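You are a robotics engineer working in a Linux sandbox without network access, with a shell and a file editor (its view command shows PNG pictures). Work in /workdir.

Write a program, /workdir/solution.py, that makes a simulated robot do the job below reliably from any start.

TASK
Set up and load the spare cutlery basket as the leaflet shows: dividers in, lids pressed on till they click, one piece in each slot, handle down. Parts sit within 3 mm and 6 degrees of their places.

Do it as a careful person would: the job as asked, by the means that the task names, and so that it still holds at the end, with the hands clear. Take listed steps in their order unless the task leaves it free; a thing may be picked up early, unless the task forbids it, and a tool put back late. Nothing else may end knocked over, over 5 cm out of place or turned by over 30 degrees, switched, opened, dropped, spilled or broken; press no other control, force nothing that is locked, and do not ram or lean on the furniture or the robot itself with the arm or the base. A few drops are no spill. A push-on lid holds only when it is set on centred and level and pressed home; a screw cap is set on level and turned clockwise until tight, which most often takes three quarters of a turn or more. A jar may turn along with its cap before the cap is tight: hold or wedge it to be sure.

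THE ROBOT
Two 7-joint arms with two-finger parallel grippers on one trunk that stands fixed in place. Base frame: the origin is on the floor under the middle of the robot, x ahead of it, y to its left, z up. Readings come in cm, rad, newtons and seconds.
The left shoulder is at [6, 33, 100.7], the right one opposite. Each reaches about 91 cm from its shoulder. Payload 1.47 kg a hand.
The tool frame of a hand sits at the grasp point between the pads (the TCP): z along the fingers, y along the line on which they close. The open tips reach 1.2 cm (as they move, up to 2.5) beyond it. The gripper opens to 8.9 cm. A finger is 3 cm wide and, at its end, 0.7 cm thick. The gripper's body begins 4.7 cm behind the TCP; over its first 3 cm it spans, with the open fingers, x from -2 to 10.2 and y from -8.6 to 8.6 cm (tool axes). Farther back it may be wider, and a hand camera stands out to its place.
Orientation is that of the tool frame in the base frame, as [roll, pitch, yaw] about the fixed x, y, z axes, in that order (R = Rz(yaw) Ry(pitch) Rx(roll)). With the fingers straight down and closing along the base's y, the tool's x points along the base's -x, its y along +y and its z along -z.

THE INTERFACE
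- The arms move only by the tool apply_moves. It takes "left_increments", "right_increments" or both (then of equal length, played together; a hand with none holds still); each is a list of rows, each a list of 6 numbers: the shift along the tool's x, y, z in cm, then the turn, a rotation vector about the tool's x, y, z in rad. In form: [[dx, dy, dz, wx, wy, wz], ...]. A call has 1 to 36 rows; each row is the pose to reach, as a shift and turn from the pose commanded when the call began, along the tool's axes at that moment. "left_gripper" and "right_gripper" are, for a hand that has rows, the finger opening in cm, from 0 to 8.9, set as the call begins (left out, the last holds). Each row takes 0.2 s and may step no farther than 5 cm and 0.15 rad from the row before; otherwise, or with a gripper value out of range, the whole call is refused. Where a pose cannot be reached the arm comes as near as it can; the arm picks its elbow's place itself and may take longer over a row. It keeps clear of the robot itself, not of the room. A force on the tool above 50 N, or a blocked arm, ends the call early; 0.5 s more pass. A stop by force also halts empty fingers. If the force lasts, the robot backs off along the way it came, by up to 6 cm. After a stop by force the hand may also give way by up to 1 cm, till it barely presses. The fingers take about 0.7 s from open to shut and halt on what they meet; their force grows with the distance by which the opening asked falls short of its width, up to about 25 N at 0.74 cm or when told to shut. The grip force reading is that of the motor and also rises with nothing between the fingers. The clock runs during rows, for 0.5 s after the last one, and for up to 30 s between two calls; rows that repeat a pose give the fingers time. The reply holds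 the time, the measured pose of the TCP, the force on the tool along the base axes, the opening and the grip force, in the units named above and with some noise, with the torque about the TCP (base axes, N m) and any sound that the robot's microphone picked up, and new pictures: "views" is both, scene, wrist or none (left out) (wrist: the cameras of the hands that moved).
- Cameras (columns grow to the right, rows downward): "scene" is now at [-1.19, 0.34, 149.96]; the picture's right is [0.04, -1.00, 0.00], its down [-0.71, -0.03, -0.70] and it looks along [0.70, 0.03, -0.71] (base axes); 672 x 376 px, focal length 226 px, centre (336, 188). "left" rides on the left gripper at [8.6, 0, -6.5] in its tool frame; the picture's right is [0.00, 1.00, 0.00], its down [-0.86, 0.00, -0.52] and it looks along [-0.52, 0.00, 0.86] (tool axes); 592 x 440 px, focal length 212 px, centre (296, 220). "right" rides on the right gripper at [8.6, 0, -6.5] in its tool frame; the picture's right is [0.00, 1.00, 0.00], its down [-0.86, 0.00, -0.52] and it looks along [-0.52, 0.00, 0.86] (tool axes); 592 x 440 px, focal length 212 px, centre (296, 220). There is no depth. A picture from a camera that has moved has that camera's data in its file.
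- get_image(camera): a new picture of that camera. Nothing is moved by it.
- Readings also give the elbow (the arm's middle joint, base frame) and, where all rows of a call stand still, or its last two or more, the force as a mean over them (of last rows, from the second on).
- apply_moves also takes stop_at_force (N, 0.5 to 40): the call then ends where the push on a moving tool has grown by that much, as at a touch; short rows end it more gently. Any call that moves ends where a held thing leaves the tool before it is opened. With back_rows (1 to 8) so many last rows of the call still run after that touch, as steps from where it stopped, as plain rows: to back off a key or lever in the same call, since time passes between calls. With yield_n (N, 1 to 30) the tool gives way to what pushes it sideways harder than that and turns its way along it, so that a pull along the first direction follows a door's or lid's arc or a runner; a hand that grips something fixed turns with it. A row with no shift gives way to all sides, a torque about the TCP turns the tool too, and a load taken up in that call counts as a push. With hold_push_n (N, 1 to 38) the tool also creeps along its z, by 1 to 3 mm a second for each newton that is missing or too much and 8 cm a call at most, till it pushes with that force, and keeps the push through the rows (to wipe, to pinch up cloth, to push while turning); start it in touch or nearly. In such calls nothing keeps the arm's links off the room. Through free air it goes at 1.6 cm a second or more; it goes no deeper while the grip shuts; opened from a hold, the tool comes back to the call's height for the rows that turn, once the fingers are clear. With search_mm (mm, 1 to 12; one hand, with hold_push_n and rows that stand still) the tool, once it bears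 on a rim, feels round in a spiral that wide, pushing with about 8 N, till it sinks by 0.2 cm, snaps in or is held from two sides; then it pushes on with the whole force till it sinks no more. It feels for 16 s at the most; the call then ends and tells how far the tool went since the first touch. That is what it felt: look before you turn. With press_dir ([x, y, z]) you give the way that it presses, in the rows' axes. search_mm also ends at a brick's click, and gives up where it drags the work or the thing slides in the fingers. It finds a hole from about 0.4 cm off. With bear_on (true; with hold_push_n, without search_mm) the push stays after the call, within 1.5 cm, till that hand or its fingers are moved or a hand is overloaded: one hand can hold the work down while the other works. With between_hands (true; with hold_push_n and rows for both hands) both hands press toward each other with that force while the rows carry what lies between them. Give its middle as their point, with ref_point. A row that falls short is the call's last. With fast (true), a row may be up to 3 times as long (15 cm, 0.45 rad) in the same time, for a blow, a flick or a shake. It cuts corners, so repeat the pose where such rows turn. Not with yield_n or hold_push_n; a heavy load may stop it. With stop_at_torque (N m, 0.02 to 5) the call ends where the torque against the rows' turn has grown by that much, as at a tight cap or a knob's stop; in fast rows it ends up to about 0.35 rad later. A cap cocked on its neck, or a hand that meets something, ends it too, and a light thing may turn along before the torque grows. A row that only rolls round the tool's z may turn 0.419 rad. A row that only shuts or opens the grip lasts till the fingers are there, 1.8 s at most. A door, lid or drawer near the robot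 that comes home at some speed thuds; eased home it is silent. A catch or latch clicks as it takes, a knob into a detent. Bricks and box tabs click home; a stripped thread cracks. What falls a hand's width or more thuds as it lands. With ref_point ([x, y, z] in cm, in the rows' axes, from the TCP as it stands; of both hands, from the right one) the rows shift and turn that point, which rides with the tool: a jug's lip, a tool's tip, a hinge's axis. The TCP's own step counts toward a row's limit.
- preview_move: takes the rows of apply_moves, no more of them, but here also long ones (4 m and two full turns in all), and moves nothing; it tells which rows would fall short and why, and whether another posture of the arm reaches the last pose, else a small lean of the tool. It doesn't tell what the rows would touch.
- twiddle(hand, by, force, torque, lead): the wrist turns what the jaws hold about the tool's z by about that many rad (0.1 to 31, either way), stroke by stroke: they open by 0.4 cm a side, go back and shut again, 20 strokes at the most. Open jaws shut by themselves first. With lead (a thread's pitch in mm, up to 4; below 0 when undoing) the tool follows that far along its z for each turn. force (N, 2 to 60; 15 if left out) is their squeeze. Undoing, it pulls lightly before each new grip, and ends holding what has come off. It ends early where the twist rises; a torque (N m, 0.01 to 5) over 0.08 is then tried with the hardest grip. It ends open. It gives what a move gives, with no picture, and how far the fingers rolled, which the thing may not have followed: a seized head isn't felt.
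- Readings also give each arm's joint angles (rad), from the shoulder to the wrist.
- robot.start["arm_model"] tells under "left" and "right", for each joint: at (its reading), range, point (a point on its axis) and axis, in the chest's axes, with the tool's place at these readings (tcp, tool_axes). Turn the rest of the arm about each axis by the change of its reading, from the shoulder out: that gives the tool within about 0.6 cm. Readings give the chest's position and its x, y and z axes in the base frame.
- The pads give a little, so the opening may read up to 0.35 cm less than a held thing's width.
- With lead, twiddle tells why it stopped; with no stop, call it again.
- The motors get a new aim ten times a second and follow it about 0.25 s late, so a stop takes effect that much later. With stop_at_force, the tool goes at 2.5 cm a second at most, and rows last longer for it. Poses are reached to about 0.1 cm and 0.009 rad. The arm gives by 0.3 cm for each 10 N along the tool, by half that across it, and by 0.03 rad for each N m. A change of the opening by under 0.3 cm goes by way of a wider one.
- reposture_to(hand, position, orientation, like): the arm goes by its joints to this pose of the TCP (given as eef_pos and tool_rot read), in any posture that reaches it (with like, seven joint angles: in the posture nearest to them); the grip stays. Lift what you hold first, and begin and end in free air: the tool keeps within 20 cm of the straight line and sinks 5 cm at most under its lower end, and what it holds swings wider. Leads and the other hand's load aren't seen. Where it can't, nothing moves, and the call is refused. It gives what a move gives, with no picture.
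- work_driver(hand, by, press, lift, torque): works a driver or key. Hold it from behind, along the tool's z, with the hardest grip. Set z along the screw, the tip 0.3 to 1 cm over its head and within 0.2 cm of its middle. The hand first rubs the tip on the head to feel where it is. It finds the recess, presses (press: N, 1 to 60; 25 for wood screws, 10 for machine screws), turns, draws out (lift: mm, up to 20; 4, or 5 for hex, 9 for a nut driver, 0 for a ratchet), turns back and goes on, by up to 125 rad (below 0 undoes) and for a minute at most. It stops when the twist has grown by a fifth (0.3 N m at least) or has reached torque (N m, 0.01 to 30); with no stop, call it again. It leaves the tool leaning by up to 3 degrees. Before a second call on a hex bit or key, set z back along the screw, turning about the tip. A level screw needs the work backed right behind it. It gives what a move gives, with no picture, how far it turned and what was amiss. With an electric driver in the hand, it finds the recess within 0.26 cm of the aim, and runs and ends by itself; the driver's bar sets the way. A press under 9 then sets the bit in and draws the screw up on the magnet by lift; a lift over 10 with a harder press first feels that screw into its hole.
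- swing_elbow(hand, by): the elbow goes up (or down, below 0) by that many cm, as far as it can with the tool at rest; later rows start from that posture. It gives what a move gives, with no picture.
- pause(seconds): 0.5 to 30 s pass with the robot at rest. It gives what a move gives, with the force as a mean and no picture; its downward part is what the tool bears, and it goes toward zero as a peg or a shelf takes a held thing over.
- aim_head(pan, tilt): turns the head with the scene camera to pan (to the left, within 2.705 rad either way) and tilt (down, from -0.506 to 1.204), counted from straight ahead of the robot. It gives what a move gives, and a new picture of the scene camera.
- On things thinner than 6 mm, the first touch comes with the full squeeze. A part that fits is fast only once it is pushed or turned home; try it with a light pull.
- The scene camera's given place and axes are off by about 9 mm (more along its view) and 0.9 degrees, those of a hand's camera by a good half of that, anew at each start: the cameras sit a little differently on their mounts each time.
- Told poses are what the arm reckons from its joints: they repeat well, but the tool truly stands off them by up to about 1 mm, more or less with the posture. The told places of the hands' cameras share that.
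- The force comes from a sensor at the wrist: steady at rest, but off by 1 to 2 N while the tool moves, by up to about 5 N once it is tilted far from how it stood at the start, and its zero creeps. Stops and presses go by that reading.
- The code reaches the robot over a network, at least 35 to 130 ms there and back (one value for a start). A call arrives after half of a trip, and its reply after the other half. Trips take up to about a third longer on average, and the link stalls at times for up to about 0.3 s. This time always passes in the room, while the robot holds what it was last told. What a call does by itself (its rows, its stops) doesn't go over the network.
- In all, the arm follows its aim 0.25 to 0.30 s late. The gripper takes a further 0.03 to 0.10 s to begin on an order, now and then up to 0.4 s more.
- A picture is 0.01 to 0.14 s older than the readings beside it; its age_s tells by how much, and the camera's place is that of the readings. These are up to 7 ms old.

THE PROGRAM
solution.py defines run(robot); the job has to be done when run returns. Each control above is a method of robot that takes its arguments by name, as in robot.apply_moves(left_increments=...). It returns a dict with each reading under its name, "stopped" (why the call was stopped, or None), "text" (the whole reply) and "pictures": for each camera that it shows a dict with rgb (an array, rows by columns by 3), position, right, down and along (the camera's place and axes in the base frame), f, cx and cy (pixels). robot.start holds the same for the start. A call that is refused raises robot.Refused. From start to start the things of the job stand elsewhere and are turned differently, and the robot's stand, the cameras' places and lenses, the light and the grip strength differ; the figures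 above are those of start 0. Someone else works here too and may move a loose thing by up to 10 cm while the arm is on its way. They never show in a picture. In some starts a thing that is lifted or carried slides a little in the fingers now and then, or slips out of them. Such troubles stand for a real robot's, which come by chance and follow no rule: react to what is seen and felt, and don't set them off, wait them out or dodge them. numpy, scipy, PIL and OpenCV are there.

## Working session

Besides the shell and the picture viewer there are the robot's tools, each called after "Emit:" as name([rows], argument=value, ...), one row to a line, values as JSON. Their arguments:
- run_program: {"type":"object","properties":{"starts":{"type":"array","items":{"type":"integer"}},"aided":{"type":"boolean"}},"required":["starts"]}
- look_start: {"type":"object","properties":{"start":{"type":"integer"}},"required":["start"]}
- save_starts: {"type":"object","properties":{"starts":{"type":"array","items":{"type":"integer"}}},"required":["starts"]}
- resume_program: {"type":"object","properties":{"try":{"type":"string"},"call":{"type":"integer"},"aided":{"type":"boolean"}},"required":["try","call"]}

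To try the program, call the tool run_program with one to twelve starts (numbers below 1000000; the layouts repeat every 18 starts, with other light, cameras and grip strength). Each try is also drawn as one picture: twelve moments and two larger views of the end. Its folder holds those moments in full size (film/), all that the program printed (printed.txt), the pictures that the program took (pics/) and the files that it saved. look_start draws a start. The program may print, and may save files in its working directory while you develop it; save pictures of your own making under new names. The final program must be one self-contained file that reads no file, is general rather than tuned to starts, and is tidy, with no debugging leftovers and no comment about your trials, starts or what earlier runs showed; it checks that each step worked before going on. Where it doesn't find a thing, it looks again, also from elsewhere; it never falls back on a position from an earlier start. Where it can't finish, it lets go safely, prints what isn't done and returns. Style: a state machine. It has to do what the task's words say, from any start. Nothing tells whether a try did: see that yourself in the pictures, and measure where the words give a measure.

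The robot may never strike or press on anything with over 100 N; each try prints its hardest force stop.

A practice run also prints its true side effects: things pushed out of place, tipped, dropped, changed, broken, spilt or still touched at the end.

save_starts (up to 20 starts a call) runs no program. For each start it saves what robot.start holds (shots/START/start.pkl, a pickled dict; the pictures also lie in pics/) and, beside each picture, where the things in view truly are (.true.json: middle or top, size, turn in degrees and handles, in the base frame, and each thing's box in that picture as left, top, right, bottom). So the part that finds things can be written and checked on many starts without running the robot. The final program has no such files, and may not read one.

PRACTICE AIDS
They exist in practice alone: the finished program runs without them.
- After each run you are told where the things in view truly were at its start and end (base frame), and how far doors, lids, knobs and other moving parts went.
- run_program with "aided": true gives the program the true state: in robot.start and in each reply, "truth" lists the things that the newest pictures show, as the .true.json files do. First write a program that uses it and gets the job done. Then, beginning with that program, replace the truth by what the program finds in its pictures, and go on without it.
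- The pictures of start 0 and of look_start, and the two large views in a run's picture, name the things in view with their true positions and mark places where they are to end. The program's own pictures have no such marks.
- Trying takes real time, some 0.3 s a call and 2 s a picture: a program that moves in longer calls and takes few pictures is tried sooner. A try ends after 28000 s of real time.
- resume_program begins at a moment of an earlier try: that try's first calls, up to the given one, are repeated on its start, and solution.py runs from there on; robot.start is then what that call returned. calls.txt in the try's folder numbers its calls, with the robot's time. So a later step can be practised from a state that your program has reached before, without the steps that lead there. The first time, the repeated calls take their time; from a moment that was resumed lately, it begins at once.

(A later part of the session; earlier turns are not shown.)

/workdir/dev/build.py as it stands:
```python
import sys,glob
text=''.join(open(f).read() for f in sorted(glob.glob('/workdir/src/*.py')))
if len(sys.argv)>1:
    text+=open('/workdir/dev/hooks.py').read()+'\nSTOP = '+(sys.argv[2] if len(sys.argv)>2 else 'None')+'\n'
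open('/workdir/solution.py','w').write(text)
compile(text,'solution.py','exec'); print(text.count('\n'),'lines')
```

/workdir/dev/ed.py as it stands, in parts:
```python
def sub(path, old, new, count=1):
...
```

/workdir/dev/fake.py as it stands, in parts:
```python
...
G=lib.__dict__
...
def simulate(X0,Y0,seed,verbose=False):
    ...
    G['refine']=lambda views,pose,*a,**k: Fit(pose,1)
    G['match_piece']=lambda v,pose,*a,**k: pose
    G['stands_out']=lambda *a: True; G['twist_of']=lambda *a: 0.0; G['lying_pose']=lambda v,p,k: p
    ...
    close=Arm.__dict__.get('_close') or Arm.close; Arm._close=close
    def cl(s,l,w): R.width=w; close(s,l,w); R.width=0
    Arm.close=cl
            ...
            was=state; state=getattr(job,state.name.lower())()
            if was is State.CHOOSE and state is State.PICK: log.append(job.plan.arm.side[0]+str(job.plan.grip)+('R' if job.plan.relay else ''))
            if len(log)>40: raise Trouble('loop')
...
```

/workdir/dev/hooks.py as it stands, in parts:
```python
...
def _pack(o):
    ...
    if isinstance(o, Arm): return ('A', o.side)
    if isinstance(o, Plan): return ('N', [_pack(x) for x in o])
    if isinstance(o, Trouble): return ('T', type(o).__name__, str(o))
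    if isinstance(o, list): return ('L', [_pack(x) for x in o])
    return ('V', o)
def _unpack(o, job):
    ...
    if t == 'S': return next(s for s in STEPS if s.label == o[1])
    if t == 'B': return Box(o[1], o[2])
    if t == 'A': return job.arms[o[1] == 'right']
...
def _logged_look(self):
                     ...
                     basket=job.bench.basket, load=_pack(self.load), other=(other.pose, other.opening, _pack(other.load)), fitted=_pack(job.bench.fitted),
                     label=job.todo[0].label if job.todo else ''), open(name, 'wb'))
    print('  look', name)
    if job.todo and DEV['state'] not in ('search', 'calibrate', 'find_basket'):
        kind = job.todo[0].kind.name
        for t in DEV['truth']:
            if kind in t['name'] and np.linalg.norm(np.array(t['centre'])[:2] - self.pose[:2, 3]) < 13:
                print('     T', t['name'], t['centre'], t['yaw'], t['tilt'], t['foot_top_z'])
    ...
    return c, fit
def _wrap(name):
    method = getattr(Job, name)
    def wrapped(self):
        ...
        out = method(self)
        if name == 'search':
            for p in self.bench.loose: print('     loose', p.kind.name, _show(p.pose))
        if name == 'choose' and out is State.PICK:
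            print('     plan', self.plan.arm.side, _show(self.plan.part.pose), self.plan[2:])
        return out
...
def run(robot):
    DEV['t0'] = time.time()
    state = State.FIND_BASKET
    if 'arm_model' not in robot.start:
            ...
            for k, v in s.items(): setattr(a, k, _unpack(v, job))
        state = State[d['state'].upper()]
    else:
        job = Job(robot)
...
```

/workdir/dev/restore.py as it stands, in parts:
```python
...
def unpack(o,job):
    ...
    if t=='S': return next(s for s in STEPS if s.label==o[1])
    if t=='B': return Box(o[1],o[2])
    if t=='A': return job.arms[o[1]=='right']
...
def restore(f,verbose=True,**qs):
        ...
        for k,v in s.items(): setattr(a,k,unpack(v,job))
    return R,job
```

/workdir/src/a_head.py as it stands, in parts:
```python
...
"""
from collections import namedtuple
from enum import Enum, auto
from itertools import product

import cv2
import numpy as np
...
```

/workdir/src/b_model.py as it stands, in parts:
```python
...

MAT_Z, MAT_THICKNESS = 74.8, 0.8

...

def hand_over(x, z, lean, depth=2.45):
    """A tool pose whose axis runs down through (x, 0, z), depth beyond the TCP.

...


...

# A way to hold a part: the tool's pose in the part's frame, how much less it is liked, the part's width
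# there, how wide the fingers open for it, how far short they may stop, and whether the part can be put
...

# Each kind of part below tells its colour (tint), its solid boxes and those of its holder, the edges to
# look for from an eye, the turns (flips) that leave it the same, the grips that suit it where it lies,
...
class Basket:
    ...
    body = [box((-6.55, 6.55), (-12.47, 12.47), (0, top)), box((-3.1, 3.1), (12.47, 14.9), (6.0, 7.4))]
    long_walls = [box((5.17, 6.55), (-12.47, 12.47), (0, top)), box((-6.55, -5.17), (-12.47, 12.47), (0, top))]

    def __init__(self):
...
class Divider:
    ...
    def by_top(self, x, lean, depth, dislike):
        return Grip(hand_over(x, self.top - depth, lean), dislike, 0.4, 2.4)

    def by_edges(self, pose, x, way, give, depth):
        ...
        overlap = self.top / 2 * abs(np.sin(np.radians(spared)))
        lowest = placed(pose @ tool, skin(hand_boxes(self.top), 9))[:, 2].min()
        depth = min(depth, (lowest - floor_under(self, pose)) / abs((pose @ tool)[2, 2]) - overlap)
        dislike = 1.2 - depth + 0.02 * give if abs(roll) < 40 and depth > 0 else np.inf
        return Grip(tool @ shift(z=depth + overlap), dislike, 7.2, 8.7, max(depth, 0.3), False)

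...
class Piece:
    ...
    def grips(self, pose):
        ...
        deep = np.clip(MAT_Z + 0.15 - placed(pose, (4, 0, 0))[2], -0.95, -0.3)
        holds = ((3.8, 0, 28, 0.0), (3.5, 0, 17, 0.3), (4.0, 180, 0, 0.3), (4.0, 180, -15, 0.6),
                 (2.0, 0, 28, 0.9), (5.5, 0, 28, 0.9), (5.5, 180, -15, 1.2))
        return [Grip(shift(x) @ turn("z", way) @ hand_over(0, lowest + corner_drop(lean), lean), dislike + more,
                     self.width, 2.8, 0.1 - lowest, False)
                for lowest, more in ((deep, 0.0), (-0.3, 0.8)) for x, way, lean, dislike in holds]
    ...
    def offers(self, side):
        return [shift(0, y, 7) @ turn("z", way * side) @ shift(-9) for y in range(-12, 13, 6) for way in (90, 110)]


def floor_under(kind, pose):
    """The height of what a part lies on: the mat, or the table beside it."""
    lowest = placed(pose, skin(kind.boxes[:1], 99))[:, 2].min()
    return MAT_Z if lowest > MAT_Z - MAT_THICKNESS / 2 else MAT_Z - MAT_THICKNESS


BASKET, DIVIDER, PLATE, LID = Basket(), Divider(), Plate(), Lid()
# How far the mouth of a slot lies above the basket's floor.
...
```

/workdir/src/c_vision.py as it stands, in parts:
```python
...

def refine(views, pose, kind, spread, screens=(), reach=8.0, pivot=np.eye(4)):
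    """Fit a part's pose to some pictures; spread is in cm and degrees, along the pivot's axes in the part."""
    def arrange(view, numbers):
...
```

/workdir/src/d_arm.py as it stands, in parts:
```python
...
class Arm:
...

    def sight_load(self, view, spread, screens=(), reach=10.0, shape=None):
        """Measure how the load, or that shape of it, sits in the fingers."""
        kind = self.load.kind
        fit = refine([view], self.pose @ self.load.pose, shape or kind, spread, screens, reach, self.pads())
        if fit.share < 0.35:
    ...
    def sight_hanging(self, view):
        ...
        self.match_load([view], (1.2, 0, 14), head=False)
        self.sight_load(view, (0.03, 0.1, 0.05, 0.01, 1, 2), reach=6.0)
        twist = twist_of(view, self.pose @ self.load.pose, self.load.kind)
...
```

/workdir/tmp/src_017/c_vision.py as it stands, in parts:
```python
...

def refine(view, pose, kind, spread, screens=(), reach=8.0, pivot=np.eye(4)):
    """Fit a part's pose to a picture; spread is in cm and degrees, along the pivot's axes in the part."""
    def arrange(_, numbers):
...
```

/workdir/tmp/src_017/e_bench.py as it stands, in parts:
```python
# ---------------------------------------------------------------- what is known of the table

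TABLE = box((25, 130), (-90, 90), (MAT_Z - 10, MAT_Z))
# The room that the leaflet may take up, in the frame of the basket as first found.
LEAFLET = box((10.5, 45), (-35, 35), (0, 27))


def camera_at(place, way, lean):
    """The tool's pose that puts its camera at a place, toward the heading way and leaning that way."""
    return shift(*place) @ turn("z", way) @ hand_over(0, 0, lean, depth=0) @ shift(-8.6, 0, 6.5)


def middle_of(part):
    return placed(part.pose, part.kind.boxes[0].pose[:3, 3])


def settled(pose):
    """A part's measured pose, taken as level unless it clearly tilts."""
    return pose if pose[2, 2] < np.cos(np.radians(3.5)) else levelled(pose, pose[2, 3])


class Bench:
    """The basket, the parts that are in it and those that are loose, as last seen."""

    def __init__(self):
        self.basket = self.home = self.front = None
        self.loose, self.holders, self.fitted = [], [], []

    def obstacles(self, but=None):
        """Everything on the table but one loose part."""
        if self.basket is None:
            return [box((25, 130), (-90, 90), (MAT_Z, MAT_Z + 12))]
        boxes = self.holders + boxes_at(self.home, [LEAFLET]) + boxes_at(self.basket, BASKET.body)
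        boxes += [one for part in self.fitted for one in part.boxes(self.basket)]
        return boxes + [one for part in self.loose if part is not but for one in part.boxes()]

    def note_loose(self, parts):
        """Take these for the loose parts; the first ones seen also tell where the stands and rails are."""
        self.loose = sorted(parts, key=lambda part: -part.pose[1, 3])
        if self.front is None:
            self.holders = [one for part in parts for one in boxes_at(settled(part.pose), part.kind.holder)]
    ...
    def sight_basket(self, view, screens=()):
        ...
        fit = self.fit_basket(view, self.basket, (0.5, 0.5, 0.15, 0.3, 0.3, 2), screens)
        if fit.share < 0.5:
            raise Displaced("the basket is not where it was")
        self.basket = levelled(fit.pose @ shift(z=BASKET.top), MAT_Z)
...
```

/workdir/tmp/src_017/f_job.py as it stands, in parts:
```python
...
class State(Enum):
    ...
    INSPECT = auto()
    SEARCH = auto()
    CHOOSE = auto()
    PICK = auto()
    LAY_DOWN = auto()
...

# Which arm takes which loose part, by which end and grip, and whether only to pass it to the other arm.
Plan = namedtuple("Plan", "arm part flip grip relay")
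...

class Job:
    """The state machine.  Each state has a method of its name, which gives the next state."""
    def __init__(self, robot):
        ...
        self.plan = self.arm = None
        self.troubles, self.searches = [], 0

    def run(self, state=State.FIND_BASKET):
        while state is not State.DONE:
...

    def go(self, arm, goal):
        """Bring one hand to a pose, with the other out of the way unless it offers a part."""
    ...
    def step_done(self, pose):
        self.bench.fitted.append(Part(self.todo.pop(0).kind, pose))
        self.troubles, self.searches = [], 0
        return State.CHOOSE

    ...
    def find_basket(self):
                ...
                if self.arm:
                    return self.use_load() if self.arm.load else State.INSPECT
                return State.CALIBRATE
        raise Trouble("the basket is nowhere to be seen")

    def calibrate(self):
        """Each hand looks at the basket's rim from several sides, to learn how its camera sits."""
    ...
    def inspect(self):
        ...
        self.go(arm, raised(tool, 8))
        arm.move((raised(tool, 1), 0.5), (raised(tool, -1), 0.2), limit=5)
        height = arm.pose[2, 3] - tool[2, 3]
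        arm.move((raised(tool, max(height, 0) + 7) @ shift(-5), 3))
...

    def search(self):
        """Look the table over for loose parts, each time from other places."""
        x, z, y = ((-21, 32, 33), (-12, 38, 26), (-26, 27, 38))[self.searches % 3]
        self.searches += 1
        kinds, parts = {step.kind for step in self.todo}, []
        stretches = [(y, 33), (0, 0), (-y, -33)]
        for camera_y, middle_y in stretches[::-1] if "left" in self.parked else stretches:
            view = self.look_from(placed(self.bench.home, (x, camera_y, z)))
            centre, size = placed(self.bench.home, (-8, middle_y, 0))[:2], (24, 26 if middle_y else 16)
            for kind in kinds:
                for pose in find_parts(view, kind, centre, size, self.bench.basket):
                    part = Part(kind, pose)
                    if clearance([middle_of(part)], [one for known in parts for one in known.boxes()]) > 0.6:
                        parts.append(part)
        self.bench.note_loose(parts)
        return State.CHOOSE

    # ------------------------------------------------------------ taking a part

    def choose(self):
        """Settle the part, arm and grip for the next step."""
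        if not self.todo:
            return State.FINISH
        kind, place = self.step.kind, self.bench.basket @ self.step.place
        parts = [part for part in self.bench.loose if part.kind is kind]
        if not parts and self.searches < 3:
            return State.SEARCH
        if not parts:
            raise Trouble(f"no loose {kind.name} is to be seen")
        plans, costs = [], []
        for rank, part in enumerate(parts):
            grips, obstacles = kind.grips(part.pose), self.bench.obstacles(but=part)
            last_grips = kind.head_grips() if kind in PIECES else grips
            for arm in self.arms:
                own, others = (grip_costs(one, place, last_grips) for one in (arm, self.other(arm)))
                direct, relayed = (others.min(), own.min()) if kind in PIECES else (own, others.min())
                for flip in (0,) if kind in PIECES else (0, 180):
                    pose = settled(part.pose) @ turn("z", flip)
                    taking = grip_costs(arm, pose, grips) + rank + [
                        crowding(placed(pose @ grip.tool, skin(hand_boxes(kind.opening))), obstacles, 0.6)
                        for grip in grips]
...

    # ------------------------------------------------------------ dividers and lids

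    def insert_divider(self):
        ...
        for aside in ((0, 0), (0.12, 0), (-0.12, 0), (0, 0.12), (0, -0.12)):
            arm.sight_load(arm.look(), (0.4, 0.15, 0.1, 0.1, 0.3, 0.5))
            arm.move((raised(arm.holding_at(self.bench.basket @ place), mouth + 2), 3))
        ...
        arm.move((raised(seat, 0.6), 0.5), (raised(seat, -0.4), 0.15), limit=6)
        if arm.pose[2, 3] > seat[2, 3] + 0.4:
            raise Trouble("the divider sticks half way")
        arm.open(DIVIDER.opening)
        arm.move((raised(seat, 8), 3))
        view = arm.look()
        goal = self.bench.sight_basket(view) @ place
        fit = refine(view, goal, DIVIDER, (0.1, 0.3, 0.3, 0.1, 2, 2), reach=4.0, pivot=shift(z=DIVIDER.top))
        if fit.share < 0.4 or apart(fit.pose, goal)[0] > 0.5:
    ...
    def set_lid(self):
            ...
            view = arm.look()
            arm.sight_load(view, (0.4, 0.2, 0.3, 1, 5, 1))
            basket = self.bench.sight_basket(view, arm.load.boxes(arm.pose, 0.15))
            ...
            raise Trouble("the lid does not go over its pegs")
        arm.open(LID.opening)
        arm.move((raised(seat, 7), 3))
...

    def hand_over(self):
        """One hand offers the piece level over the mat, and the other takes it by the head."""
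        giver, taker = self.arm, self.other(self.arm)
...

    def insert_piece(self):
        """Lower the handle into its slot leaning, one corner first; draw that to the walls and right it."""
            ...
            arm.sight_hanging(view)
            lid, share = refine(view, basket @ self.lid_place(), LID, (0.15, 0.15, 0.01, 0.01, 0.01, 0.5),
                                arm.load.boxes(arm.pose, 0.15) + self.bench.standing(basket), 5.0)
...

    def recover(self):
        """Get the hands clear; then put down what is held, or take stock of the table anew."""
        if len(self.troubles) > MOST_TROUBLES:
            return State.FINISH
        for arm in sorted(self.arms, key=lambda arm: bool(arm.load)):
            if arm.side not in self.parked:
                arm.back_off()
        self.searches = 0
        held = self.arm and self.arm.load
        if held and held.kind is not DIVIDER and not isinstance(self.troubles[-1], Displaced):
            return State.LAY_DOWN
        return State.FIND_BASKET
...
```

```bash
cd /workdir && cat > tmp/e2.py <<'E'
import sys,re; sys.path.insert(0,'dev')
from ed import *
sub(A,"from collections import namedtuple\nfrom enum import Enum, auto\n","from collections import namedtuple\nfrom contextlib import suppress\nfrom enum import Enum, auto\nfrom functools import lru_cache\n")
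sub(B,'''    long_walls = [box((5.17, 6.55), (-12.47, 12.47), (0, top)), box((-6.55, -5.17), (-12.47, 12.47), (0, top))]
''','')
sub(B,"MAT_Z, MAT_THICKNESS = 74.8, 0.8","MAT_Z = 74.8")
between(B,"def floor_under","BASKET, DIVIDER",'''def floor_under(kind, pose):
    """The height of what a part lies on: the mat, or the lower table beside it."""
    return min(MAT_Z, placed(pose, skin(kind.boxes[:1], 99))[:, 2].min())


''')
sub(B,"return Grip(hand_over(x, self.top - depth, lean), dislike, 0.4, 2.4)","return Grip(hand_over(x, self.top - depth, lean), dislike, 0.4, 2.4, last=-3 < x < 2)")
sub(B,"abs((pose @ tool)[2, 2]) - overlap)","max(-(pose @ tool)[2, 2], 0.1) - overlap)")
sub(B,"max(depth, 0.3), False)","max(depth, 0.4), False)")
sub(B,"(3.5, 0, 17, 0.3)","(3.8, 0, 17, 0.3)")
sub(B,'''def hand_over(x, z''','''@lru_cache(None)
def hand_skin(opening):
    """Points on the hand, closest together on the fingers."""
    boxes = hand_boxes(opening)
    return np.vstack([skin(boxes, 0.9), skin([one for one in boxes if one.pose[2, 3] > -2.5], 0.35)])


def hand_over(x, z''')
sub(B,"placed(pose @ tool, skin(hand_boxes(self.top), 9))","placed(pose @ tool, hand_skin(self.top))")

open(E,'w').write('''# ---------------------------------------------------------------- what is known of the table

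TABLE = box((25, 130), (-90, 90), (MAT_Z - 10, MAT_Z))
# In the frame of the basket as first found: where loose parts may lie, the room that the leaflet may
# take up, and the wall to the right of the table.
WORKTOP = box((-25, 10.5), (-62, 62), (-1, 1))
LEAFLET = box((10.5, 45), (-35, 35), (0, 27))
WALL = box((-90, 45), (-80, -64.5), (-70, 90))


def middle_of(part):
    return placed(part.pose, part.kind.boxes[0].pose[:3, 3])


def settled(pose):
    """A part's measured pose, taken as level unless it clearly tilts."""
    return pose if pose[2, 2] < np.cos(np.radians(3.5)) else levelled(pose, pose[2, 3])


def is_new(part, others):
    return clearance([middle_of(part)], [one for other in others for one in other.boxes()]) > 0.6


class Bench:
    """The basket, the parts that are in it and those that are loose, as last seen."""

    def __init__(self):
        self.basket = self.home = self.front = None
        self.loose, self.holders, self.stands, self.fitted = [], [], [], []

    @property
    def worktop(self):
        return boxes_at(self.home, [WORKTOP])[0]

    def loaded_basket(self):
        return boxes_at(self.basket, BASKET.body) + [one for part in self.fitted for one in part.boxes(self.basket)]

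    def obstacles(self, but=None):
        """Everything on the table but one loose part."""
        if self.basket is None:
            return [box((25, 130), (-90, 90), (MAT_Z, MAT_Z + 12))]
        loose = [one for part in self.loose if part is not but for one in part.boxes()]
        return self.holders + boxes_at(self.home, [LEAFLET, WALL]) + self.loaded_basket() + loose

    def note_loose(self, parts):
        """Take these for the loose parts; the first ones seen also tell where the stands and rails are."""
        self.loose = sorted(parts, key=lambda part: -part.pose[1, 3])
        if self.front is None:
            self.holders = [one for part in parts for one in boxes_at(settled(part.pose), part.kind.holder)]
            dividers = [part.pose[:3, 3] for part in parts if part.kind is DIVIDER]
            self.front = shift(*np.median(dividers or [placed(self.basket, (-16, 0, 0))], axis=0)[:2], MAT_Z)

    def standing(self, frame):
        """The boxes of the cutlery that stands in the basket."""
        return [one for part in self.fitted if part.kind in PIECES for one in part.boxes(frame)]

    def fit_basket(self, view, guess, spread, screens=()):
        assembly = Assembly([(part.kind, part.pose) for part in self.fitted if part.kind not in PIECES])
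        screens = list(screens) + self.standing(guess)
        return surest(refine([view], guess, assembly, spread, screens, reach, shift(z=BASKET.top)) for reach in (4, 10))

    def find_basket(self, view, centre):
        """Look for the basket all round a place; tells whether it is there."""
        guesses = guess_baskets(view, centre) + ([] if self.basket is None else [self.basket])
        pose, share = surest(self.fit_basket(view, guess, (1, 1, 0.7, 1, 1, 3)) for guess in guesses)
        if share > 0.55:
            self.basket = levelled(pose @ shift(z=BASKET.top), MAT_Z)
            self.home = self.basket if self.home is None else self.home
        return share > 0.55

    def sight_basket(self, view, screens=()):
        """The basket's pose as this picture shows it."""
        fit = self.fit_basket(view, self.basket, (0.5, 0.5, 0.15, 0.3, 0.3, 2), screens)
        if fit.share < 0.5:
            raise Displaced("the basket is not where it was")
        self.basket = levelled(fit.pose @ shift(z=BASKET.top), MAT_Z)
        return levelled(fit.pose @ shift(z=BASKET.top), fit.pose[2, 3])

    def sight_lid(self, view, place):
        """The basket's pose, that of a lid near this place in the basket's frame, and the share seen of it."""
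        basket = self.sight_basket(view, boxes_at(self.basket @ place, LID.boxes, 0.2))
        fit = refine([view], basket @ place, LID, (0.4, 0.4, 0.4, 3, 3, 3))
        return basket, inverse(basket) @ fit.pose, fit.share

    def sight_loose(self, view, part, expected):
        """A loose part's pose from close by; of poses that are the same for it, the one nearest to expected."""
        kind, centre = part.kind, middle_of(part)
        if kind is DIVIDER and part.fallen:
            fit = refine([view], expected, PLATE, (0.3, 0.15, 0.3, 1, 2, 1), self.obstacles(but=part), 6.0,
                         kind.boxes[0].pose)
            near = [fit.pose] * int(fit.share > 0.4)
        else:
            near = [pose for pose in find_parts(view, kind, centre[:2], (9, 9), self.loaded_basket(), expected)
                    if np.linalg.norm(middle_of(Part(kind, pose)) - centre) < 2]
        if not near:
            raise Trouble(f"the {kind.name} is not where it was")
        pose = settled(lying_pose(view, near[0], kind) if kind in PIECES else near[0])
        return min((pose @ turn("z", flip) for flip in kind.flips), key=lambda one: apart(one, expected)[1])


# ---------------------------------------------------------------- planning

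# Which arm takes which loose part, by which end and which of its grips; whether it only lays the part down
# to be taken anew; and else, if the other hand is to take it over, with which grip and in which pose.
Plan = namedtuple("Plan", "cost arm part flip grip relay passing", defaults=(None, None, 0, 0, False, None))


def camera_at(place, way, lean):
    """The tool's pose that puts its camera at a place, toward the heading way and leaning that way."""
    return shift(*place) @ turn("z", way) @ hand_over(0, 0, lean, depth=0) @ shift(-8.6, 0, 6.5)


def crowding(points, obstacles, wanted):
    """A cost for points that come nearer to something than wanted; infinite where they touch."""
    room = clearance(points, obstacles)
    return 3 * max(1 - room / wanted, 0) if room > 0 else np.inf


def reach_costs(arm, tools, distance):
    """The arm's greatest strain on the way to each tool pose from that far back."""
    goals = np.array([backed(tool, distance * part) for tool in tools for part in (0, 0.5, 1)])
    return arm.linkage.strains(goals).reshape(-1, 3).max(1) if len(goals) else np.zeros(0)


def grip_costs(arm, pose, grips):
    """How well the arm can hold a part at this pose with each grip."""
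    return reach_costs(arm, [pose @ grip.tool for grip in grips], 10) + [grip.dislike for grip in grips]


def approach_cost(kind, pose, grip, obstacles):
    """How close the open hand comes to other things on its way to a grip; infinite if there is no room."""
    tool = pose @ grip.tool
    if np.isinf(grip.dislike) or placed(tool, hand_skin(grip.width))[:, 2].min() < floor_under(kind, pose) - 0.05:
        return np.inf
    way = [placed(backed(tool, distance), hand_skin(grip.opening)) for distance in (-grip.sink, 3)]
    return crowding(np.vstack(way), obstacles, 0.6)


def cheapest(options, costs, aim):
    if not np.isfinite(costs).any():
        raise NoWay(f"there is no way to {aim}")
    return options[int(np.argmin(costs))]


def ways_to_take(bench, arms, part, tried):
    """Plans that only pick a part up, each with its grip; one like a tool pose already tried costs more."""
    kind, obstacles, ways = part.kind, bench.obstacles(but=part), []
    for flip in kind.flips:
        pose = settled(part.pose) @ turn("z", flip)
        grips = kind.grips(pose)
        costs = [approach_cost(kind, pose, grip, obstacles)
                 + 1.5 * sum(np.less(apart(pose @ grip.tool, tool), (1.2, 8)).all() for tool in tried) for grip in grips]
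        free = np.flatnonzero(np.isfinite(costs))
        for arm in arms:
            strains = grip_costs(arm, pose, [grips[index] for index in free])
            ways += [(Plan(costs[index] + strain, arm, part, flip, index), grips[index])
                     for index, strain in zip(free, strains)]
    return sorted(ways, key=lambda way: way[0].cost)


def with_passing(plan, held, taker, placing, bench, most):
    """A plan with the cheapest hand-over added, unless that costs more than most.

    placing is the taker's cost of putting the part in with each of the last grips.
    """
    kind, giving = plan.part.kind, boxes_at(held.tool, hand_boxes(held.opening))
    costs = placing + [crowding(placed(grip.tool, hand_skin(grip.opening)), giving, 1.5) for grip in kind.last_grips()]
    cost, grip = plan.cost + costs.min(), kind.last_grips()[costs.argmin()]
    if cost + 0.5 >= most:
        return plan._replace(cost=np.inf)
    offers = [bench.front @ offer for offer in kind.offers(taker.sign)]
    points, obstacles = skin(giving + boxes_at(grip.tool, hand_boxes(grip.opening)), 1.5), [TABLE] + bench.obstacles()
    costs = (reach_costs(plan.arm, [offer @ held.tool for offer in offers], 5)
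             + reach_costs(taker, [offer @ grip.tool for offer in offers], 8)
             + [crowding(placed(offer, points), obstacles, 2.5) for offer in offers])
    return plan._replace(cost=cost + costs.min(), passing=(grip, offers[costs.argmin()]))


def plan_step(bench, arms, step, tried):
    """The cheapest plan for a step.  Parts are preferred in their order, and a fallen one before the rest."""
    kind, place, best = step.kind, bench.basket @ step.place, Plan(np.inf)
    placing = [grip_costs(arm, place, kind.last_grips()) for arm in arms]
    for index, part in enumerate(part for part in bench.loose if part.kind is kind):
        rank = index + 3 * (not part.fallen)
        for plan, grip in ways_to_take(bench, arms, part, tried) if best.cost > rank + 4 else []:
            plan, other = plan._replace(cost=plan.cost + rank), plan.arm is arms[0]
            if plan.cost >= best.cost:
                break
            relayed = plan._replace(cost=plan.cost + np.min(placing) + (3 if kind is LID else 6), relay=True)
            if grip.last:
                direct = plan._replace(cost=plan.cost + grip_costs(plan.arm, place, [grip])[0])
            else:
                direct = with_passing(plan, grip, arms[other], placing[other], bench, min(best.cost, relayed.cost))
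            best = min(best, direct, relayed, key=lambda one: one.cost)
    if np.isinf(best.cost):
        raise NoWay(f"there is no way to take a {kind.name}")
    return best


''')
between(B,"# A way to hold a part:","# Each kind of part",'''class Grip(namedtuple("Grip", "tool dislike width opening slack last", defaults=(0.0, 0.0, 0.4, True))):
    """A way to hold a part.

    It has the tool's pose in the part's frame, how much less it is liked, the part's width there, how wide
    the fingers open, how far short they may stop, and whether the part can be put in its place so held.
    """

    @property
    def sink(self):
        """How much farther the finger tips reach once they have shut."""
        return max(finger_tip(self.width) - finger_tip(self.opening), 0.0)


''')
sub(B,"for y in range(-12, 13, 6) for way in (90, 110)]","for y in range(-12, 13, 6) for way in (90, 108)]")

# ---- job
sub(F,"    SEARCH = auto()\n","    SEARCH = auto()\n    SURVEY = auto()\n")
between(F,"# Which arm takes which loose part","class Job:",'''# For each step: how often it may go wrong, how often a grip may be set about, and how often the table is searched.
MOST_TROUBLES, MOST_TRIES, MOST_SEARCHES = 7, 14, 3


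''')
sub(F,"self.troubles, self.searches = [], 0\n\n    def run","self.troubles, self.tried, self.searches, self.overview = [], [], 0, []\n\n    def run")
sub(F,'''    def go(self, arm, goal):''','''    def lacking(self, kind, parts):
        """Whether fewer of a kind are among these parts than are still needed."""
        return sum(part.kind is kind for part in parts) < sum(step.kind is kind for step in self.todo)

    def go(self, arm, goal):''')
sub(F,'''        self.bench.fitted.append(Part(self.todo.pop(0).kind, pose))
        self.troubles, self.searches = [], 0
''','''        """Note the part as fitted.  Fallen parts may have leant on it, so they are to be found anew."""
        self.bench.fitted.append(Part(self.todo.pop(0).kind, pose))
        self.bench.loose = [part for part in self.bench.loose if not part.fallen]
        self.troubles, self.tried, self.searches = [], [], 0
''')
sub(F,'''                    return self.use_load() if self.arm.load else State.INSPECT
                return State.CALIBRATE
''','''                    return self.use_load() if self.arm.load else State.INSPECT
                for arm in self.arms:
                    arm.linkage.wall_y = placed(self.bench.home, WALL.pose[:3, 3] + WALL.half)[1]
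                return State.CALIBRATE
''')
sub(F,"fit.share < 0.5:\n                raise Trouble(f\"the {arm.side} camera","fit.share < 0.62:\n                raise Trouble(f\"the {arm.side} camera")
sub(F,"(raised(tool, -1), 0.2), limit=5)\n        height","(raised(tool, -1), 0.2), limit=8)\n        height")
between(F,"    def search(self):","    # ------------------------------------------------------------ dividers and lids",'''    def search(self):
        """Look the table over for loose parts, each time from other places."""
        x, z, y = ((-21, 32, 33), (-12, 38, 26), (-26, 27, 38))[self.searches % 3]
        bench, wanted, parts = self.bench, self.step.kind, []
        self.searches, self.overview = self.searches + 1, []
        stretches = [(y, 33), (0, 0), (-y, -33)]
        for camera_y, middle_y in stretches[::-1] if "left" in self.parked else stretches:
            self.overview.append(self.look_from(placed(bench.home, (x, camera_y, z))))
            centre, size = placed(bench.home, (-8, middle_y, 0))[:2], (24, 26 if middle_y else 16)
            for kind in {step.kind for step in self.todo}:
                poses = find_parts(self.overview[-1], kind, centre, size, bench.loaded_basket())
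                parts += [Part(kind, pose) for pose in poses if is_new(Part(kind, pose), parts)]
        covered = [part for part in bench.loose if part.kind is not wanted and self.lacking(part.kind, parts)
                   and is_new(part, parts)]
        if wanted not in PIECES and len(self.troubles) > 1 and self.tried:
            parts = [part for part in parts if part.kind is not wanted or is_new(part, [self.plan.part])]
        bench.note_loose(parts + covered)
        return State.SURVEY if wanted not in PIECES and self.lacking(wanted, parts) else State.CHOOSE

    def survey(self):
        """Look from several sides at grey that no known part explains: a missing part may have fallen there."""
        bench, kind = self.bench, self.step.kind
        for x, y, _ in stray_spots(self.overview, bench.obstacles(), bench.worktop)[:2]:
            views = []
            for ahead, aside, lean in ((-3, 14, 20), (-12, 0, 31), (8, 0, 0), (-3, -14, 20)):
                with suppress(NoWay):
                    views.append(self.look_from((x + ahead, y + aside, MAT_Z + 24), lean))
            pose = find_fallen(views, kind, (x, y), bench.obstacles(), bench.worktop) if len(views) > 1 else None
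            if pose is not None:
                bench.loose.insert(0, Part(kind, pose))
            if not self.lacking(kind, bench.loose):
                break
        return State.CHOOSE

    # ------------------------------------------------------------ taking a part

    def choose(self):
        """Settle the part, arm and grip for the next step."""
        if not self.todo or len(self.tried) >= MOST_TRIES:
            return State.FINISH
        kind = self.step.kind
        if self.lacking(kind, self.bench.loose) and self.searches < MOST_SEARCHES:
            return State.SEARCH
        if not any(part.kind is kind for part in self.bench.loose):
            raise Trouble(f"no loose {kind.name} is to be seen")
        self.plan = plan_step(self.bench, self.arms, self.step, self.tried)
        self.arm, self.plan.arm.heard = self.plan.arm, ""
        return State.PICK

    def pick(self):
        """Look at the part again from just above, then take it.  Wide open fingers first feel for the mat."""
        arm, part, kind = self.arm, self.plan.part, self.step.kind
        planned = settled(part.pose) @ turn("z", self.plan.flip)
        grip = kind.grips(planned)[self.plan.grip]
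        self.tried.append(planned @ grip.tool)
        arm.open(grip.opening)
        self.go(arm, backed(planned @ grip.tool, 9))
        part.pose = self.bench.sight_loose(arm.look(), part, planned)
        grip = kind.grips(part.pose)[self.plan.grip]
        crowded = np.isinf(approach_cost(kind, part.pose, grip, self.bench.obstacles(but=part)))
        if crowded or apart(part.pose, planned)[1] > 15:
            return State.CHOOSE
        tool, feeling = part.pose @ grip.tool, grip.sink > 0.3
        arm.move((backed(tool, 3), 3))
        if arm.move((backed(tool, 0.6), 0.5), (backed(tool, -(grip.sink + 0.35) * feeling), 0.2), limit=4):
            short = (arm.pose - tool)[:3, 3] @ (backed(tool, 1) - tool)[:3, 3] + grip.sink
            if short > grip.slack:
                raise Trouble(f"the fingers met something above the {kind.name}")
            tool = backed(tool, short + 0.05)
        if apart(arm.pose, tool)[0] > 0.3 or arm.touching:
            arm.move((tool, 1))
        arm.close(Part(kind, inverse(tool) @ part.pose), grip)
        self.bench.loose.remove(part)
        if kind is DIVIDER and not part.fallen:
            self.bench.stands.append(part.pose)
        arm.move((raised(tool, 2), 1), (raised(tool, 6), 2.5))
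        return self.use_load()

    def use_load(self):
        """The state that goes on with the part in the hand."""
        if self.plan.relay:
            return State.LAY_DOWN
        if not self.arm.grip.last:
            return State.HAND_OVER
        return {DIVIDER: State.INSERT_DIVIDER, LID: State.SET_LID}.get(self.step.kind, State.INSERT_PIECE)

    def lay_down(self):
        """Put the part down, to be taken by the other hand or anew by the same one."""
        self.set_aside(self.arm, self.other(self.plan.arm) if self.plan.relay else self.plan.arm)
        return State.CHOOSE

    def set_aside(self, arm, taker):
        """Set the load where the taker can pick it up: in its stand, or on a free spot before the basket."""
        kind, opening, obstacles = arm.load.kind, arm.grip.opening, self.bench.obstacles()
        if kind is DIVIDER and arm.opening < 1:
            spots = [stand @ turn("z", flip) for stand in self.bench.stands for flip in kind.flips]
            obstacles = [one for one in obstacles if not any(one is holder for holder in self.bench.holders)]
        else:
            spots = [self.bench.front @ shift(x, y) @ lying
                     for x in (0, -2.5) for y in range(-24, 25, 6) for lying in kind.lying]
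        tools = [arm.holding_at(spot) for spot in spots]
        points = np.vstack([hand_skin(opening), skin(arm.load.boxes(), 0.35)])
        costs = reach_costs(arm, tools, 6) + [crowding(placed(tool, points), obstacles, 1.0) for tool in tools]
        for index in np.flatnonzero(np.isfinite(costs)):
            grips = sorted(kind.grips(spots[index]), key=lambda grip: (grip.width != arm.grip.width, grip.dislike))
            costs[index] += grip_costs(taker, spots[index], grips[:5]).min()
            costs[index] += 0.02 * np.linalg.norm(spots[index][:2, 3] - arm.pose[:2, 3])
        spot = cheapest(spots, costs, f"lay the {kind.name} down")
        tool = arm.holding_at(spot)
        self.go(arm, raised(tool, 6))
        tool = raised(tool, max(MAT_Z - placed(tool, skin(hand_boxes(arm.opening)))[:, 2].min(), 0))
        arm.move((raised(tool, 2), 2.5))
        arm.move((raised(tool, 0.6), 0.3), (raised(tool, -1), 0.15), limit=3)
        arm.open(opening)
        self.bench.loose.insert(0, Part(kind, spot))
        arm.move((raised(tool, 8), 3))

    def hand_over(self):
        """One hand offers the part over the mat, and the other takes it with a grip for putting it in."""
        giver, taker, (grip, offer) = self.arm, self.other(self.arm), self.plan.passing
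        self.go(giver, giver.holding_at(offer))
        taker.open(grip.opening)
        self.go(taker, offer @ grip.tool @ shift(z=-5.5))
        for _ in range(4):
            self.sight_offer(giver, taker)
            tool = giver.pose @ giver.load.pose @ grip.tool
            distance, angle = apart(tool, offer @ grip.tool)
            if distance < 1.0 and angle < 4:
                break
            giver.move((giver.holding_at(offer), 1.5))
        else:
            raise Trouble("the part does not stay as it is offered")
        taker.move((tool @ shift(z=-3.5), 2))
        if taker.move((tool, 0.5), limit=4):
            raise Trouble("the fingers met the offered part")
        taker.close(Part(giver.load.kind, inverse(grip.tool)), grip)
        self.arm = taker
        giver.open(giver.grip.opening)
        giver.move((backed(giver.pose, 6) @ shift(z=-1), 2.5))
        if self.step.kind is DIVIDER:
            taker.sight_load([giver.look()], (0.3, 0.05, 0.3, 0.3, 2, 0.3), self.hands(), 6.0, PLATE)
        return self.use_load()

    def sight_offer(self, giver, taker):
        """Measure with both cameras how the offered part sits in the giver's fingers."""
        views, hands, kind = (giver.look(), taker.look()), self.hands(), giver.load.kind
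        if kind is DIVIDER:
            pose = match_plate(views, [giver.pose @ giver.load.pose], kind, (0.4, 0.5, 0.05, 1, 0.5, 6),
                               self.bench.obstacles() + hands, self.bench.worktop)
            giver.load.pose = inverse(giver.pose) @ pose
            giver.sight_load(views, (0.4, 0.4, 0.15, 2, 1, 4), hands, 8.0, PLATE)
        else:
            giver.match_load(views, (1.5, 0.6, 24), hands)
            giver.sight_load(views[:1], (0.15, 0.2, 0.1, 0.5, 0.5, 0.7), hands, 6.0)
            giver.sight_load(views[1:], (0.15, 0.2, 0.1, 0.3, 1.5, 0.3), hands, 10.0, kind.head)

''')
sub(F,'''    def lacking(self''','''    def hands(self):
        return [one for arm in self.arms for one in boxes_at(arm.pose, hand_boxes(arm.opening), 0.15)]

    def lacking(self''')
between(F,"    def hand_over(self):\n        \"\"\"One hand offers the piece level","    def insert_piece(self):","")
sub(F,"arm.sight_load(arm.look(), (0.4, 0.15","arm.sight_load([arm.look()], (0.4, 0.15")
sub(F,'''        if arm.pose[2, 3] > seat[2, 3] + 0.4:
            raise Trouble("the divider sticks half way")
        arm.open(DIVIDER.opening)
''','''        if arm.pose[2, 3] > seat[2, 3] + 2:
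            raise Trouble("the divider sticks half way")
        arm.open(arm.grip.opening)
''')
sub(F,"fit = refine(view, goal, DIVIDER","fit = refine([view], goal, DIVIDER")
sub(F,"arm.sight_load(view, (0.4, 0.2, 0.3","arm.sight_load([view], (0.4, 0.2, 0.3")
sub(F,"arm.open(LID.opening)","arm.open(arm.grip.opening)")
sub(F,"lid, share = refine(view, basket","lid, share = refine([view], basket")
sub(F,'''        if len(self.troubles) > MOST_TROUBLES:
            return State.FINISH
        for arm in sorted(self.arms, key=lambda arm: bool(arm.load)):
            if arm.side not in self.parked:
                arm.back_off()
        self.searches = 0
        held = self.arm and self.arm.load
        if held and held.kind is not DIVIDER and not isinstance(self.troubles[-1], Displaced):
''','''        if len(self.troubles) > MOST_TROUBLES:
            return State.FINISH
        self.clear_hands()
        if self.arm and self.arm.load and not isinstance(self.troubles[-1], Displaced):
''')
sub(F,'''    def recover(self):''','''    def clear_hands(self):
        for arm in sorted(self.arms, key=lambda arm: bool(arm.load)):
            if arm.side not in self.parked:
                arm.back_off()

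    def recover(self):''')
sub(F,'''        for arm in self.arms:
            try:
                if arm.load:''','''        if self.troubles:
            with suppress(Trouble):
                self.clear_hands()
        for arm in self.arms:
            try:
                if arm.load:''')
sub(D,"    def sight_load(self, view, spread","    def sight_load(self, views, spread")
sub(D,"fit = refine([view], self.pose @ self.load.pose, shape","fit = refine(views, self.pose @ self.load.pose, shape")
sub(D,"self.sight_load(view, (0.03","self.sight_load([view], (0.03")
sub(F,'''        if arm.move((backed(tool, 0.6), 0.5), (backed(tool, -(grip.sink + 0.35) * feeling), 0.2), limit=4):
''','''        touched = arm.move((backed(tool, 0.6), 0.5), (backed(tool, -(grip.sink + 0.35) * feeling), 0.2), limit=4)
        if touched:
''')
sub(F,"if apart(arm.pose, tool)[0] > 0.3 or arm.touching:","if touched or feeling:")
for p in (B,E,F):
    s=open(p).read(); s=re.sub(r'(?<!def )hand_over\((?!self)','tool_over(',s).replace('def hand_over(x, z','def tool_over(x, z'); open(p,'w').write(s)
E
python3 tmp/e2.py && python3 dev/build.py && awk 'length>120{print FILENAME": "FNR": "length}' src/*.py; grep -n "hand_over\|MAT_THICK\|\.opening\b" src/b_model.py | head
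```

```text
1859 lines
src/e_bench.py: 152: 121
102:        return max(finger_tip(self.width) - finger_tip(self.opening), 0.0)
```

```bash
cd /workdir && cat > tmp/e3.py <<'E'
import sys,re; sys.path.insert(0,'dev')
from ed import *
sub(B,"self.width, 2.8, 0.1 - lowest, False)","self.width, 2.8, max(-0.2 - lowest, 0.4), False)")
sub(E,"(3 if kind is LID else 6)","(3 if kind is LID else 5)")
sub(E,'''        costs = [approach_cost(kind, pose, grip, obstacles)
                 + 1.5 * sum(np.less(apart(pose @ grip.tool, tool), (1.2, 8)).all() for tool in tried) for grip in grips]
''','''        repeats = [sum(np.less(apart(pose @ grip.tool, tool), (1.2, 8)).all() for tool in tried) for grip in grips]
        costs = 1.5 * np.array(repeats) + [approach_cost(kind, pose, grip, obstacles) for grip in grips]
''')
sub(F,'''        kind, opening, obstacles = arm.load.kind, arm.grip.opening, self.bench.obstacles()
''','''        kind, opening = arm.load.kind, arm.grip.opening
        obstacles = self.bench.obstacles() + boxes_at(shift(z=-2), [TABLE])
''')
# hooks
sub(H,"    if isinstance(o, Plan): return","    if isinstance(o, Grip): return ('G', tuple(o))\n    if isinstance(o, View): return ('V', None)\n    if isinstance(o, Plan): return")
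sub(H,"    if isinstance(o, list): return ('L'","    if isinstance(o, (list, tuple)): return ('L'")
sub(H,"    if t == 'B': return","    if t == 'G': return Grip(*o[1])\n    if t == 'B': return")
sub('/workdir/dev/restore.py',"    if t=='B': return","    if t=='G': return Grip(*o[1])\n    if t=='B': return")
sub(H,"label=job.todo[0].label if job.todo else ''), open","known=[tuple(b) for b in job.bench.obstacles()], home=job.bench.home, label=job.todo[0].label if job.todo else ''), open")
sub(H,"def refine(view, pose, kind, spread, screens=(), reach=8.0, pivot=np.eye(4)):\n    fit = _refine(view,","def refine(views, pose, kind, spread, screens=(), reach=8.0, pivot=np.eye(4)):\n    fit = _refine(views,")
sub(H,"('search', 'calibrate', 'find_basket'):","('search', 'calibrate', 'find_basket'):")
sub(H,"np.linalg.norm(np.array(t['centre'])[:2] - self.pose[:2, 3]) < 13:","np.linalg.norm(np.array(t['centre'])[:2] - self.pose[:2, 3]) < (13 if DEV['state'] != 'survey' else 30):")
sub(H,"        if name == 'search':\n            for p in self.bench.loose: print('     loose', p.kind.name, _show(p.pose))","        if name in ('search', 'survey'):\n            for p in self.bench.loose:\n                if name == 'search' or p.kind is self.step.kind: print('     loose', p.kind.name, _show(p.pose), middle_of(p))\n        if DROP and name in ('pick', 'hand_over'): _drop(self, name, out)")
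sub(H,"_show(self.plan.part.pose), self.plan[2:])","_show(self.plan.part.pose), 'cost %.2f' % self.plan.cost, self.plan[3:6], self.plan.passing and (_show(self.plan.passing[0].tool), _show(self.plan.passing[1])))")
sub(H,"def _wrap(name):",'''_mesh = mesh_contrast
def mesh_contrast(*a):
    m = _mesh(*a); print('     mesh %.3f' % m); return m
_spots = stray_spots
def stray_spots(*a):
    s = _spots(*a); print('     spots', *s); return s
_plate = match_plate
def match_plate(views, guesses, kind, *a):
    p = _plate(views, guesses, kind, *a); print('     plate', _show(p @ kind.boxes[0].pose)); return p
def _drop(job, name, out):
    """A made-up slip, to practise the recovery."""
    rng = np.random.default_rng(DEV['seed']); label, where = DROP(rng)
    arm = job.arm
    if DEV.get('dropped') or job.step.label != label or name != where or not arm.load: return
    DEV['dropped'] = True
    mode = rng.random()
    if mode < 0.45: off = (rng.uniform(-1, 1), rng.choice((-1, 1)) * rng.uniform(0.5, 1.5), rng.uniform(-2, 1)); rot = (rng.uniform(-4, 4), 0, rng.uniform(-3, 3))
    else: off = (rng.uniform(-2, 5), rng.uniform(-9, 9), rng.uniform(3, 7)); rot = (rng.uniform(-15, 15), rng.uniform(-10, 10), rng.uniform(-30, 30))
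    p = arm.pose; goal = pose_of(p[:3, 3] + off, Rotation.from_euler('xyz', rot, degrees=True).as_matrix() @ p[:3, :3])
    print('     DROP', np.array(off), np.array(rot))
    if off[2] > 2: arm.move((raised(p, off[2]), 3))
    arm.move((goal, 3)); arm.open(arm.opening + 2.5)
    raise Trouble('made-up slip')
def _wrap(name):''')
sub(H,"    DEV['t0'] = time.time()\n","    DEV['t0'] = time.time(); DEV['seed'] = int(np.asarray(robot.start['pictures']['scene']['rgb'], np.int64).sum()) if 'arm_model' in robot.start else 0\n")
sub(H,"        state = State[d['state'].upper()]\n","        state = State[d['state'].upper()]; DEV['dropped'] = True\n        for a in job.arms: a.linkage.wall_y = placed(job.bench.home, WALL.pose[:3, 3] + WALL.half)[1]\n")
sub('/workdir/dev/build.py',"else 'None')+'\\n'","else 'None')+'\\nDROP = '+(sys.argv[3] if len(sys.argv)>3 else 'None')+'\\n'")
sub('/workdir/dev/restore.py',"    return R,job","    for a in job.arms: a.linkage.wall_y=placed(job.bench.home,WALL.pose[:3,3]+WALL.half)[1]\n    return R,job")
K='/workdir/dev/fake.py'
sub(K,"def cl(s,l,w): R.width=w; close(s,l,w)","def cl(s,l,w): R.width=w.width; close(s,l,w)")
sub(K,"    G['match_piece']=","    G['match_plate']=lambda v,g,*a: g[0]\n    G['match_piece']=")
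sub(K,"+('R' if job.plan.relay else ''))","+('R' if job.plan.relay else '')+'(%.1f)'%job.plan.cost)")
E
python3 tmp/e3.py && python3 dev/build.py dev && export OMP_NUM_THREADS=1 && time python3 dev/fake.py 1
```

```text
2027 lines
The basket is set up and loaded.
(63, -5.5, 100) t 1104 calls 499 cpu 89 worst 1.2 r1(3.9) r1(3.9) r1(3.9) l0(3.1) r0(3.1) r0(3.1) r0(3.1) l1(6.5) l1(4.4) l1(3.7) l1(4.3) l1(3.7) l1(3.6) r0R(8.6) l0(3.5) r1R(8.4) l0(3.3) r0(5.1) r1R(8.5) l0(3.4) r1R(8.4) l0(3.4) r1R(8.4) l0(3.4)
The basket is set up and loaded.
(63, 4.5, 101) t 1149 calls 516 cpu 92 worst 0.5 l1(3.9) l1(3.9) r1(3.9) l0(3.1) l0(3.1) r0(3.1) r2R(6.8) r0(3.1) l1R(8.7) r0(3.6) l1R(8.4) r0(3.3) l1R(8.4) r0(3.3) l1R(9.0) r0(3.9) l1(5.2) l1(4.0) r0(5.0) r1(3.9) r1(3.6) r1R(8.7) l0(3.6) r0(5.1) r1(4.3)
The basket is set up and loaded.
(53, -0.5, 103) t 989 calls 444 cpu 74 worst 0.4 l0(3.0) r0(3.0) r0(3.0) l0(3.1) r0(3.0) l0(3.0) r0(3.4) l1(3.7) l1(3.6) l1(3.6) l1(3.6) l1(3.6) l1(3.6) r0(3.7) r1(3.6) r1(3.6) r0(4.2) r1(3.6) r1(3.6)
The basket is set up and loaded.
(58, -0.5, 102) t 1025 calls 460 cpu 79 worst 0.4 l0(3.3) r0(3.5) r0(3.0) l0(3.1) r0(3.0) l0(3.0) r0(3.0) l1(4.9) l1(4.0) l1(3.6) l1(3.8) l1(3.6) l1(3.6) r0(4.4) r1(3.7) r1(3.6) r1R(8.4) l0(3.3) r0(4.7) r1(3.9)
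The basket is set up and loaded.
(53, -5.5, 104) t 998 calls 449 cpu 78 worst 1.2 r0(3.0) r0(3.0) r0(3.0) l0(3.1) r0(3.1) l0(3.1) r0(3.1) l1(3.6) l1(3.6) l1(3.6) l1(3.6) l1(3.6) l1(3.6) r0(4.1) r1(3.6) r1(3.6) r0(6.4) r0(4.6) r1(3.9)
The basket is set up and loaded.
(48, 4.5, 105) t 1005 calls 448 cpu 89 worst 0.2 l0(3.0) l0(3.0) r0(3.0) l0(3.1) r0(3.1) l0(3.1) r0(3.1) l1(3.7) l1(3.6) l1(3.6) l1(3.6) l1(3.6) l1(3.6) l0(3.8) r1(3.6) r1(3.6) r1(3.6) r1(3.6) r1(3.6)
The basket is set up and loaded.
(48, -10.5, 106) t 1009 calls 463 cpu 73 worst 1.2 r0(3.0) r0(3.0) r0(3.0) r0(3.0) r0(3.1) l0(3.1) r0(3.2) l1(3.6) l1(3.6) l1(3.6) l1(3.6) l1(3.6) l1(3.6) r0(4.3) r1(3.7) r1(3.7) r1R(8.5) l0(3.4) r0(4.9) r1(4.1)
The basket is set up and loaded.
(48, -15.5, 107) t 1102 calls 507 cpu 83 worst 1.1 r0(3.0) r0(3.0) r0(3.0) l0(3.2) l0(3.1) r2(4.1) r0(3.1) l1(3.5) l1(3.6) l1(3.6) l1(3.6) l1(3.6) l1(3.6) r0(6.3) r1(4.5) r1(3.9) r1R(8.7) l0(3.6) r1R(9.1) l0(4.0) r1R(8.7) l0(3.6)
The basket is set up and loaded.
(48, -0.5, 108) t 979 calls 440 cpu 75 worst 0.3 l0(3.0) r0(3.0) r0(3.0) r0(3.0) r0(3.1) l0(3.0) r0(3.2) l1(3.6) l1(3.6) l1(3.6) l1(3.6) l1(3.6) l1(3.6) l0(3.7) r1(3.6) r1(3.6) r1(3.6) r1(3.6) r1(3.6)
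The basket is set up and loaded.
(48, -5.5, 109) t 970 calls 440 cpu 76 worst 0.4 r0(3.0) r0(3.0) r0(3.0) r0(3.0) r0(3.1) l0(3.0) r0(3.1) l1(3.6) l1(3.6) l1(3.6) l1(3.6) l1(3.6) l1(3.6) r0(3.9) r1(3.6) r1(3.6) r1(4.4) r1(3.7) r1(3.6)
The basket is set up and loaded.
(43, -5.5, 110) t 979 calls 443 cpu 84 worst 0.5 r0(3.0) r0(3.0) r0(3.0) r0(3.0) r0(3.1) l0(3.1) r0(3.5) l1(3.7) l1(3.7) l1(3.7) l1(3.7) l1(3.7) l1(3.7) l0(3.8) r1(3.7) r1(3.7) r1(3.7) r1(3.7) r1(3.7)
The basket is set up and loaded.
(43, -0.5, 111) t 1003 calls 444 cpu 79 worst 0.4 l0(3.0) r0(3.0) r0(3.0) l0(3.1) r0(3.1) l0(3.1) r0(3.4) l1(3.7) l1(3.7) l1(3.7) l1(3.7) l1(3.7) l1(3.7) l0(3.8) r1(3.7) r1(3.7) r1(3.7) r1(3.7) r1(3.7)
real	8m19.943s
user	16m9.631s
sys	0m1.876s
```

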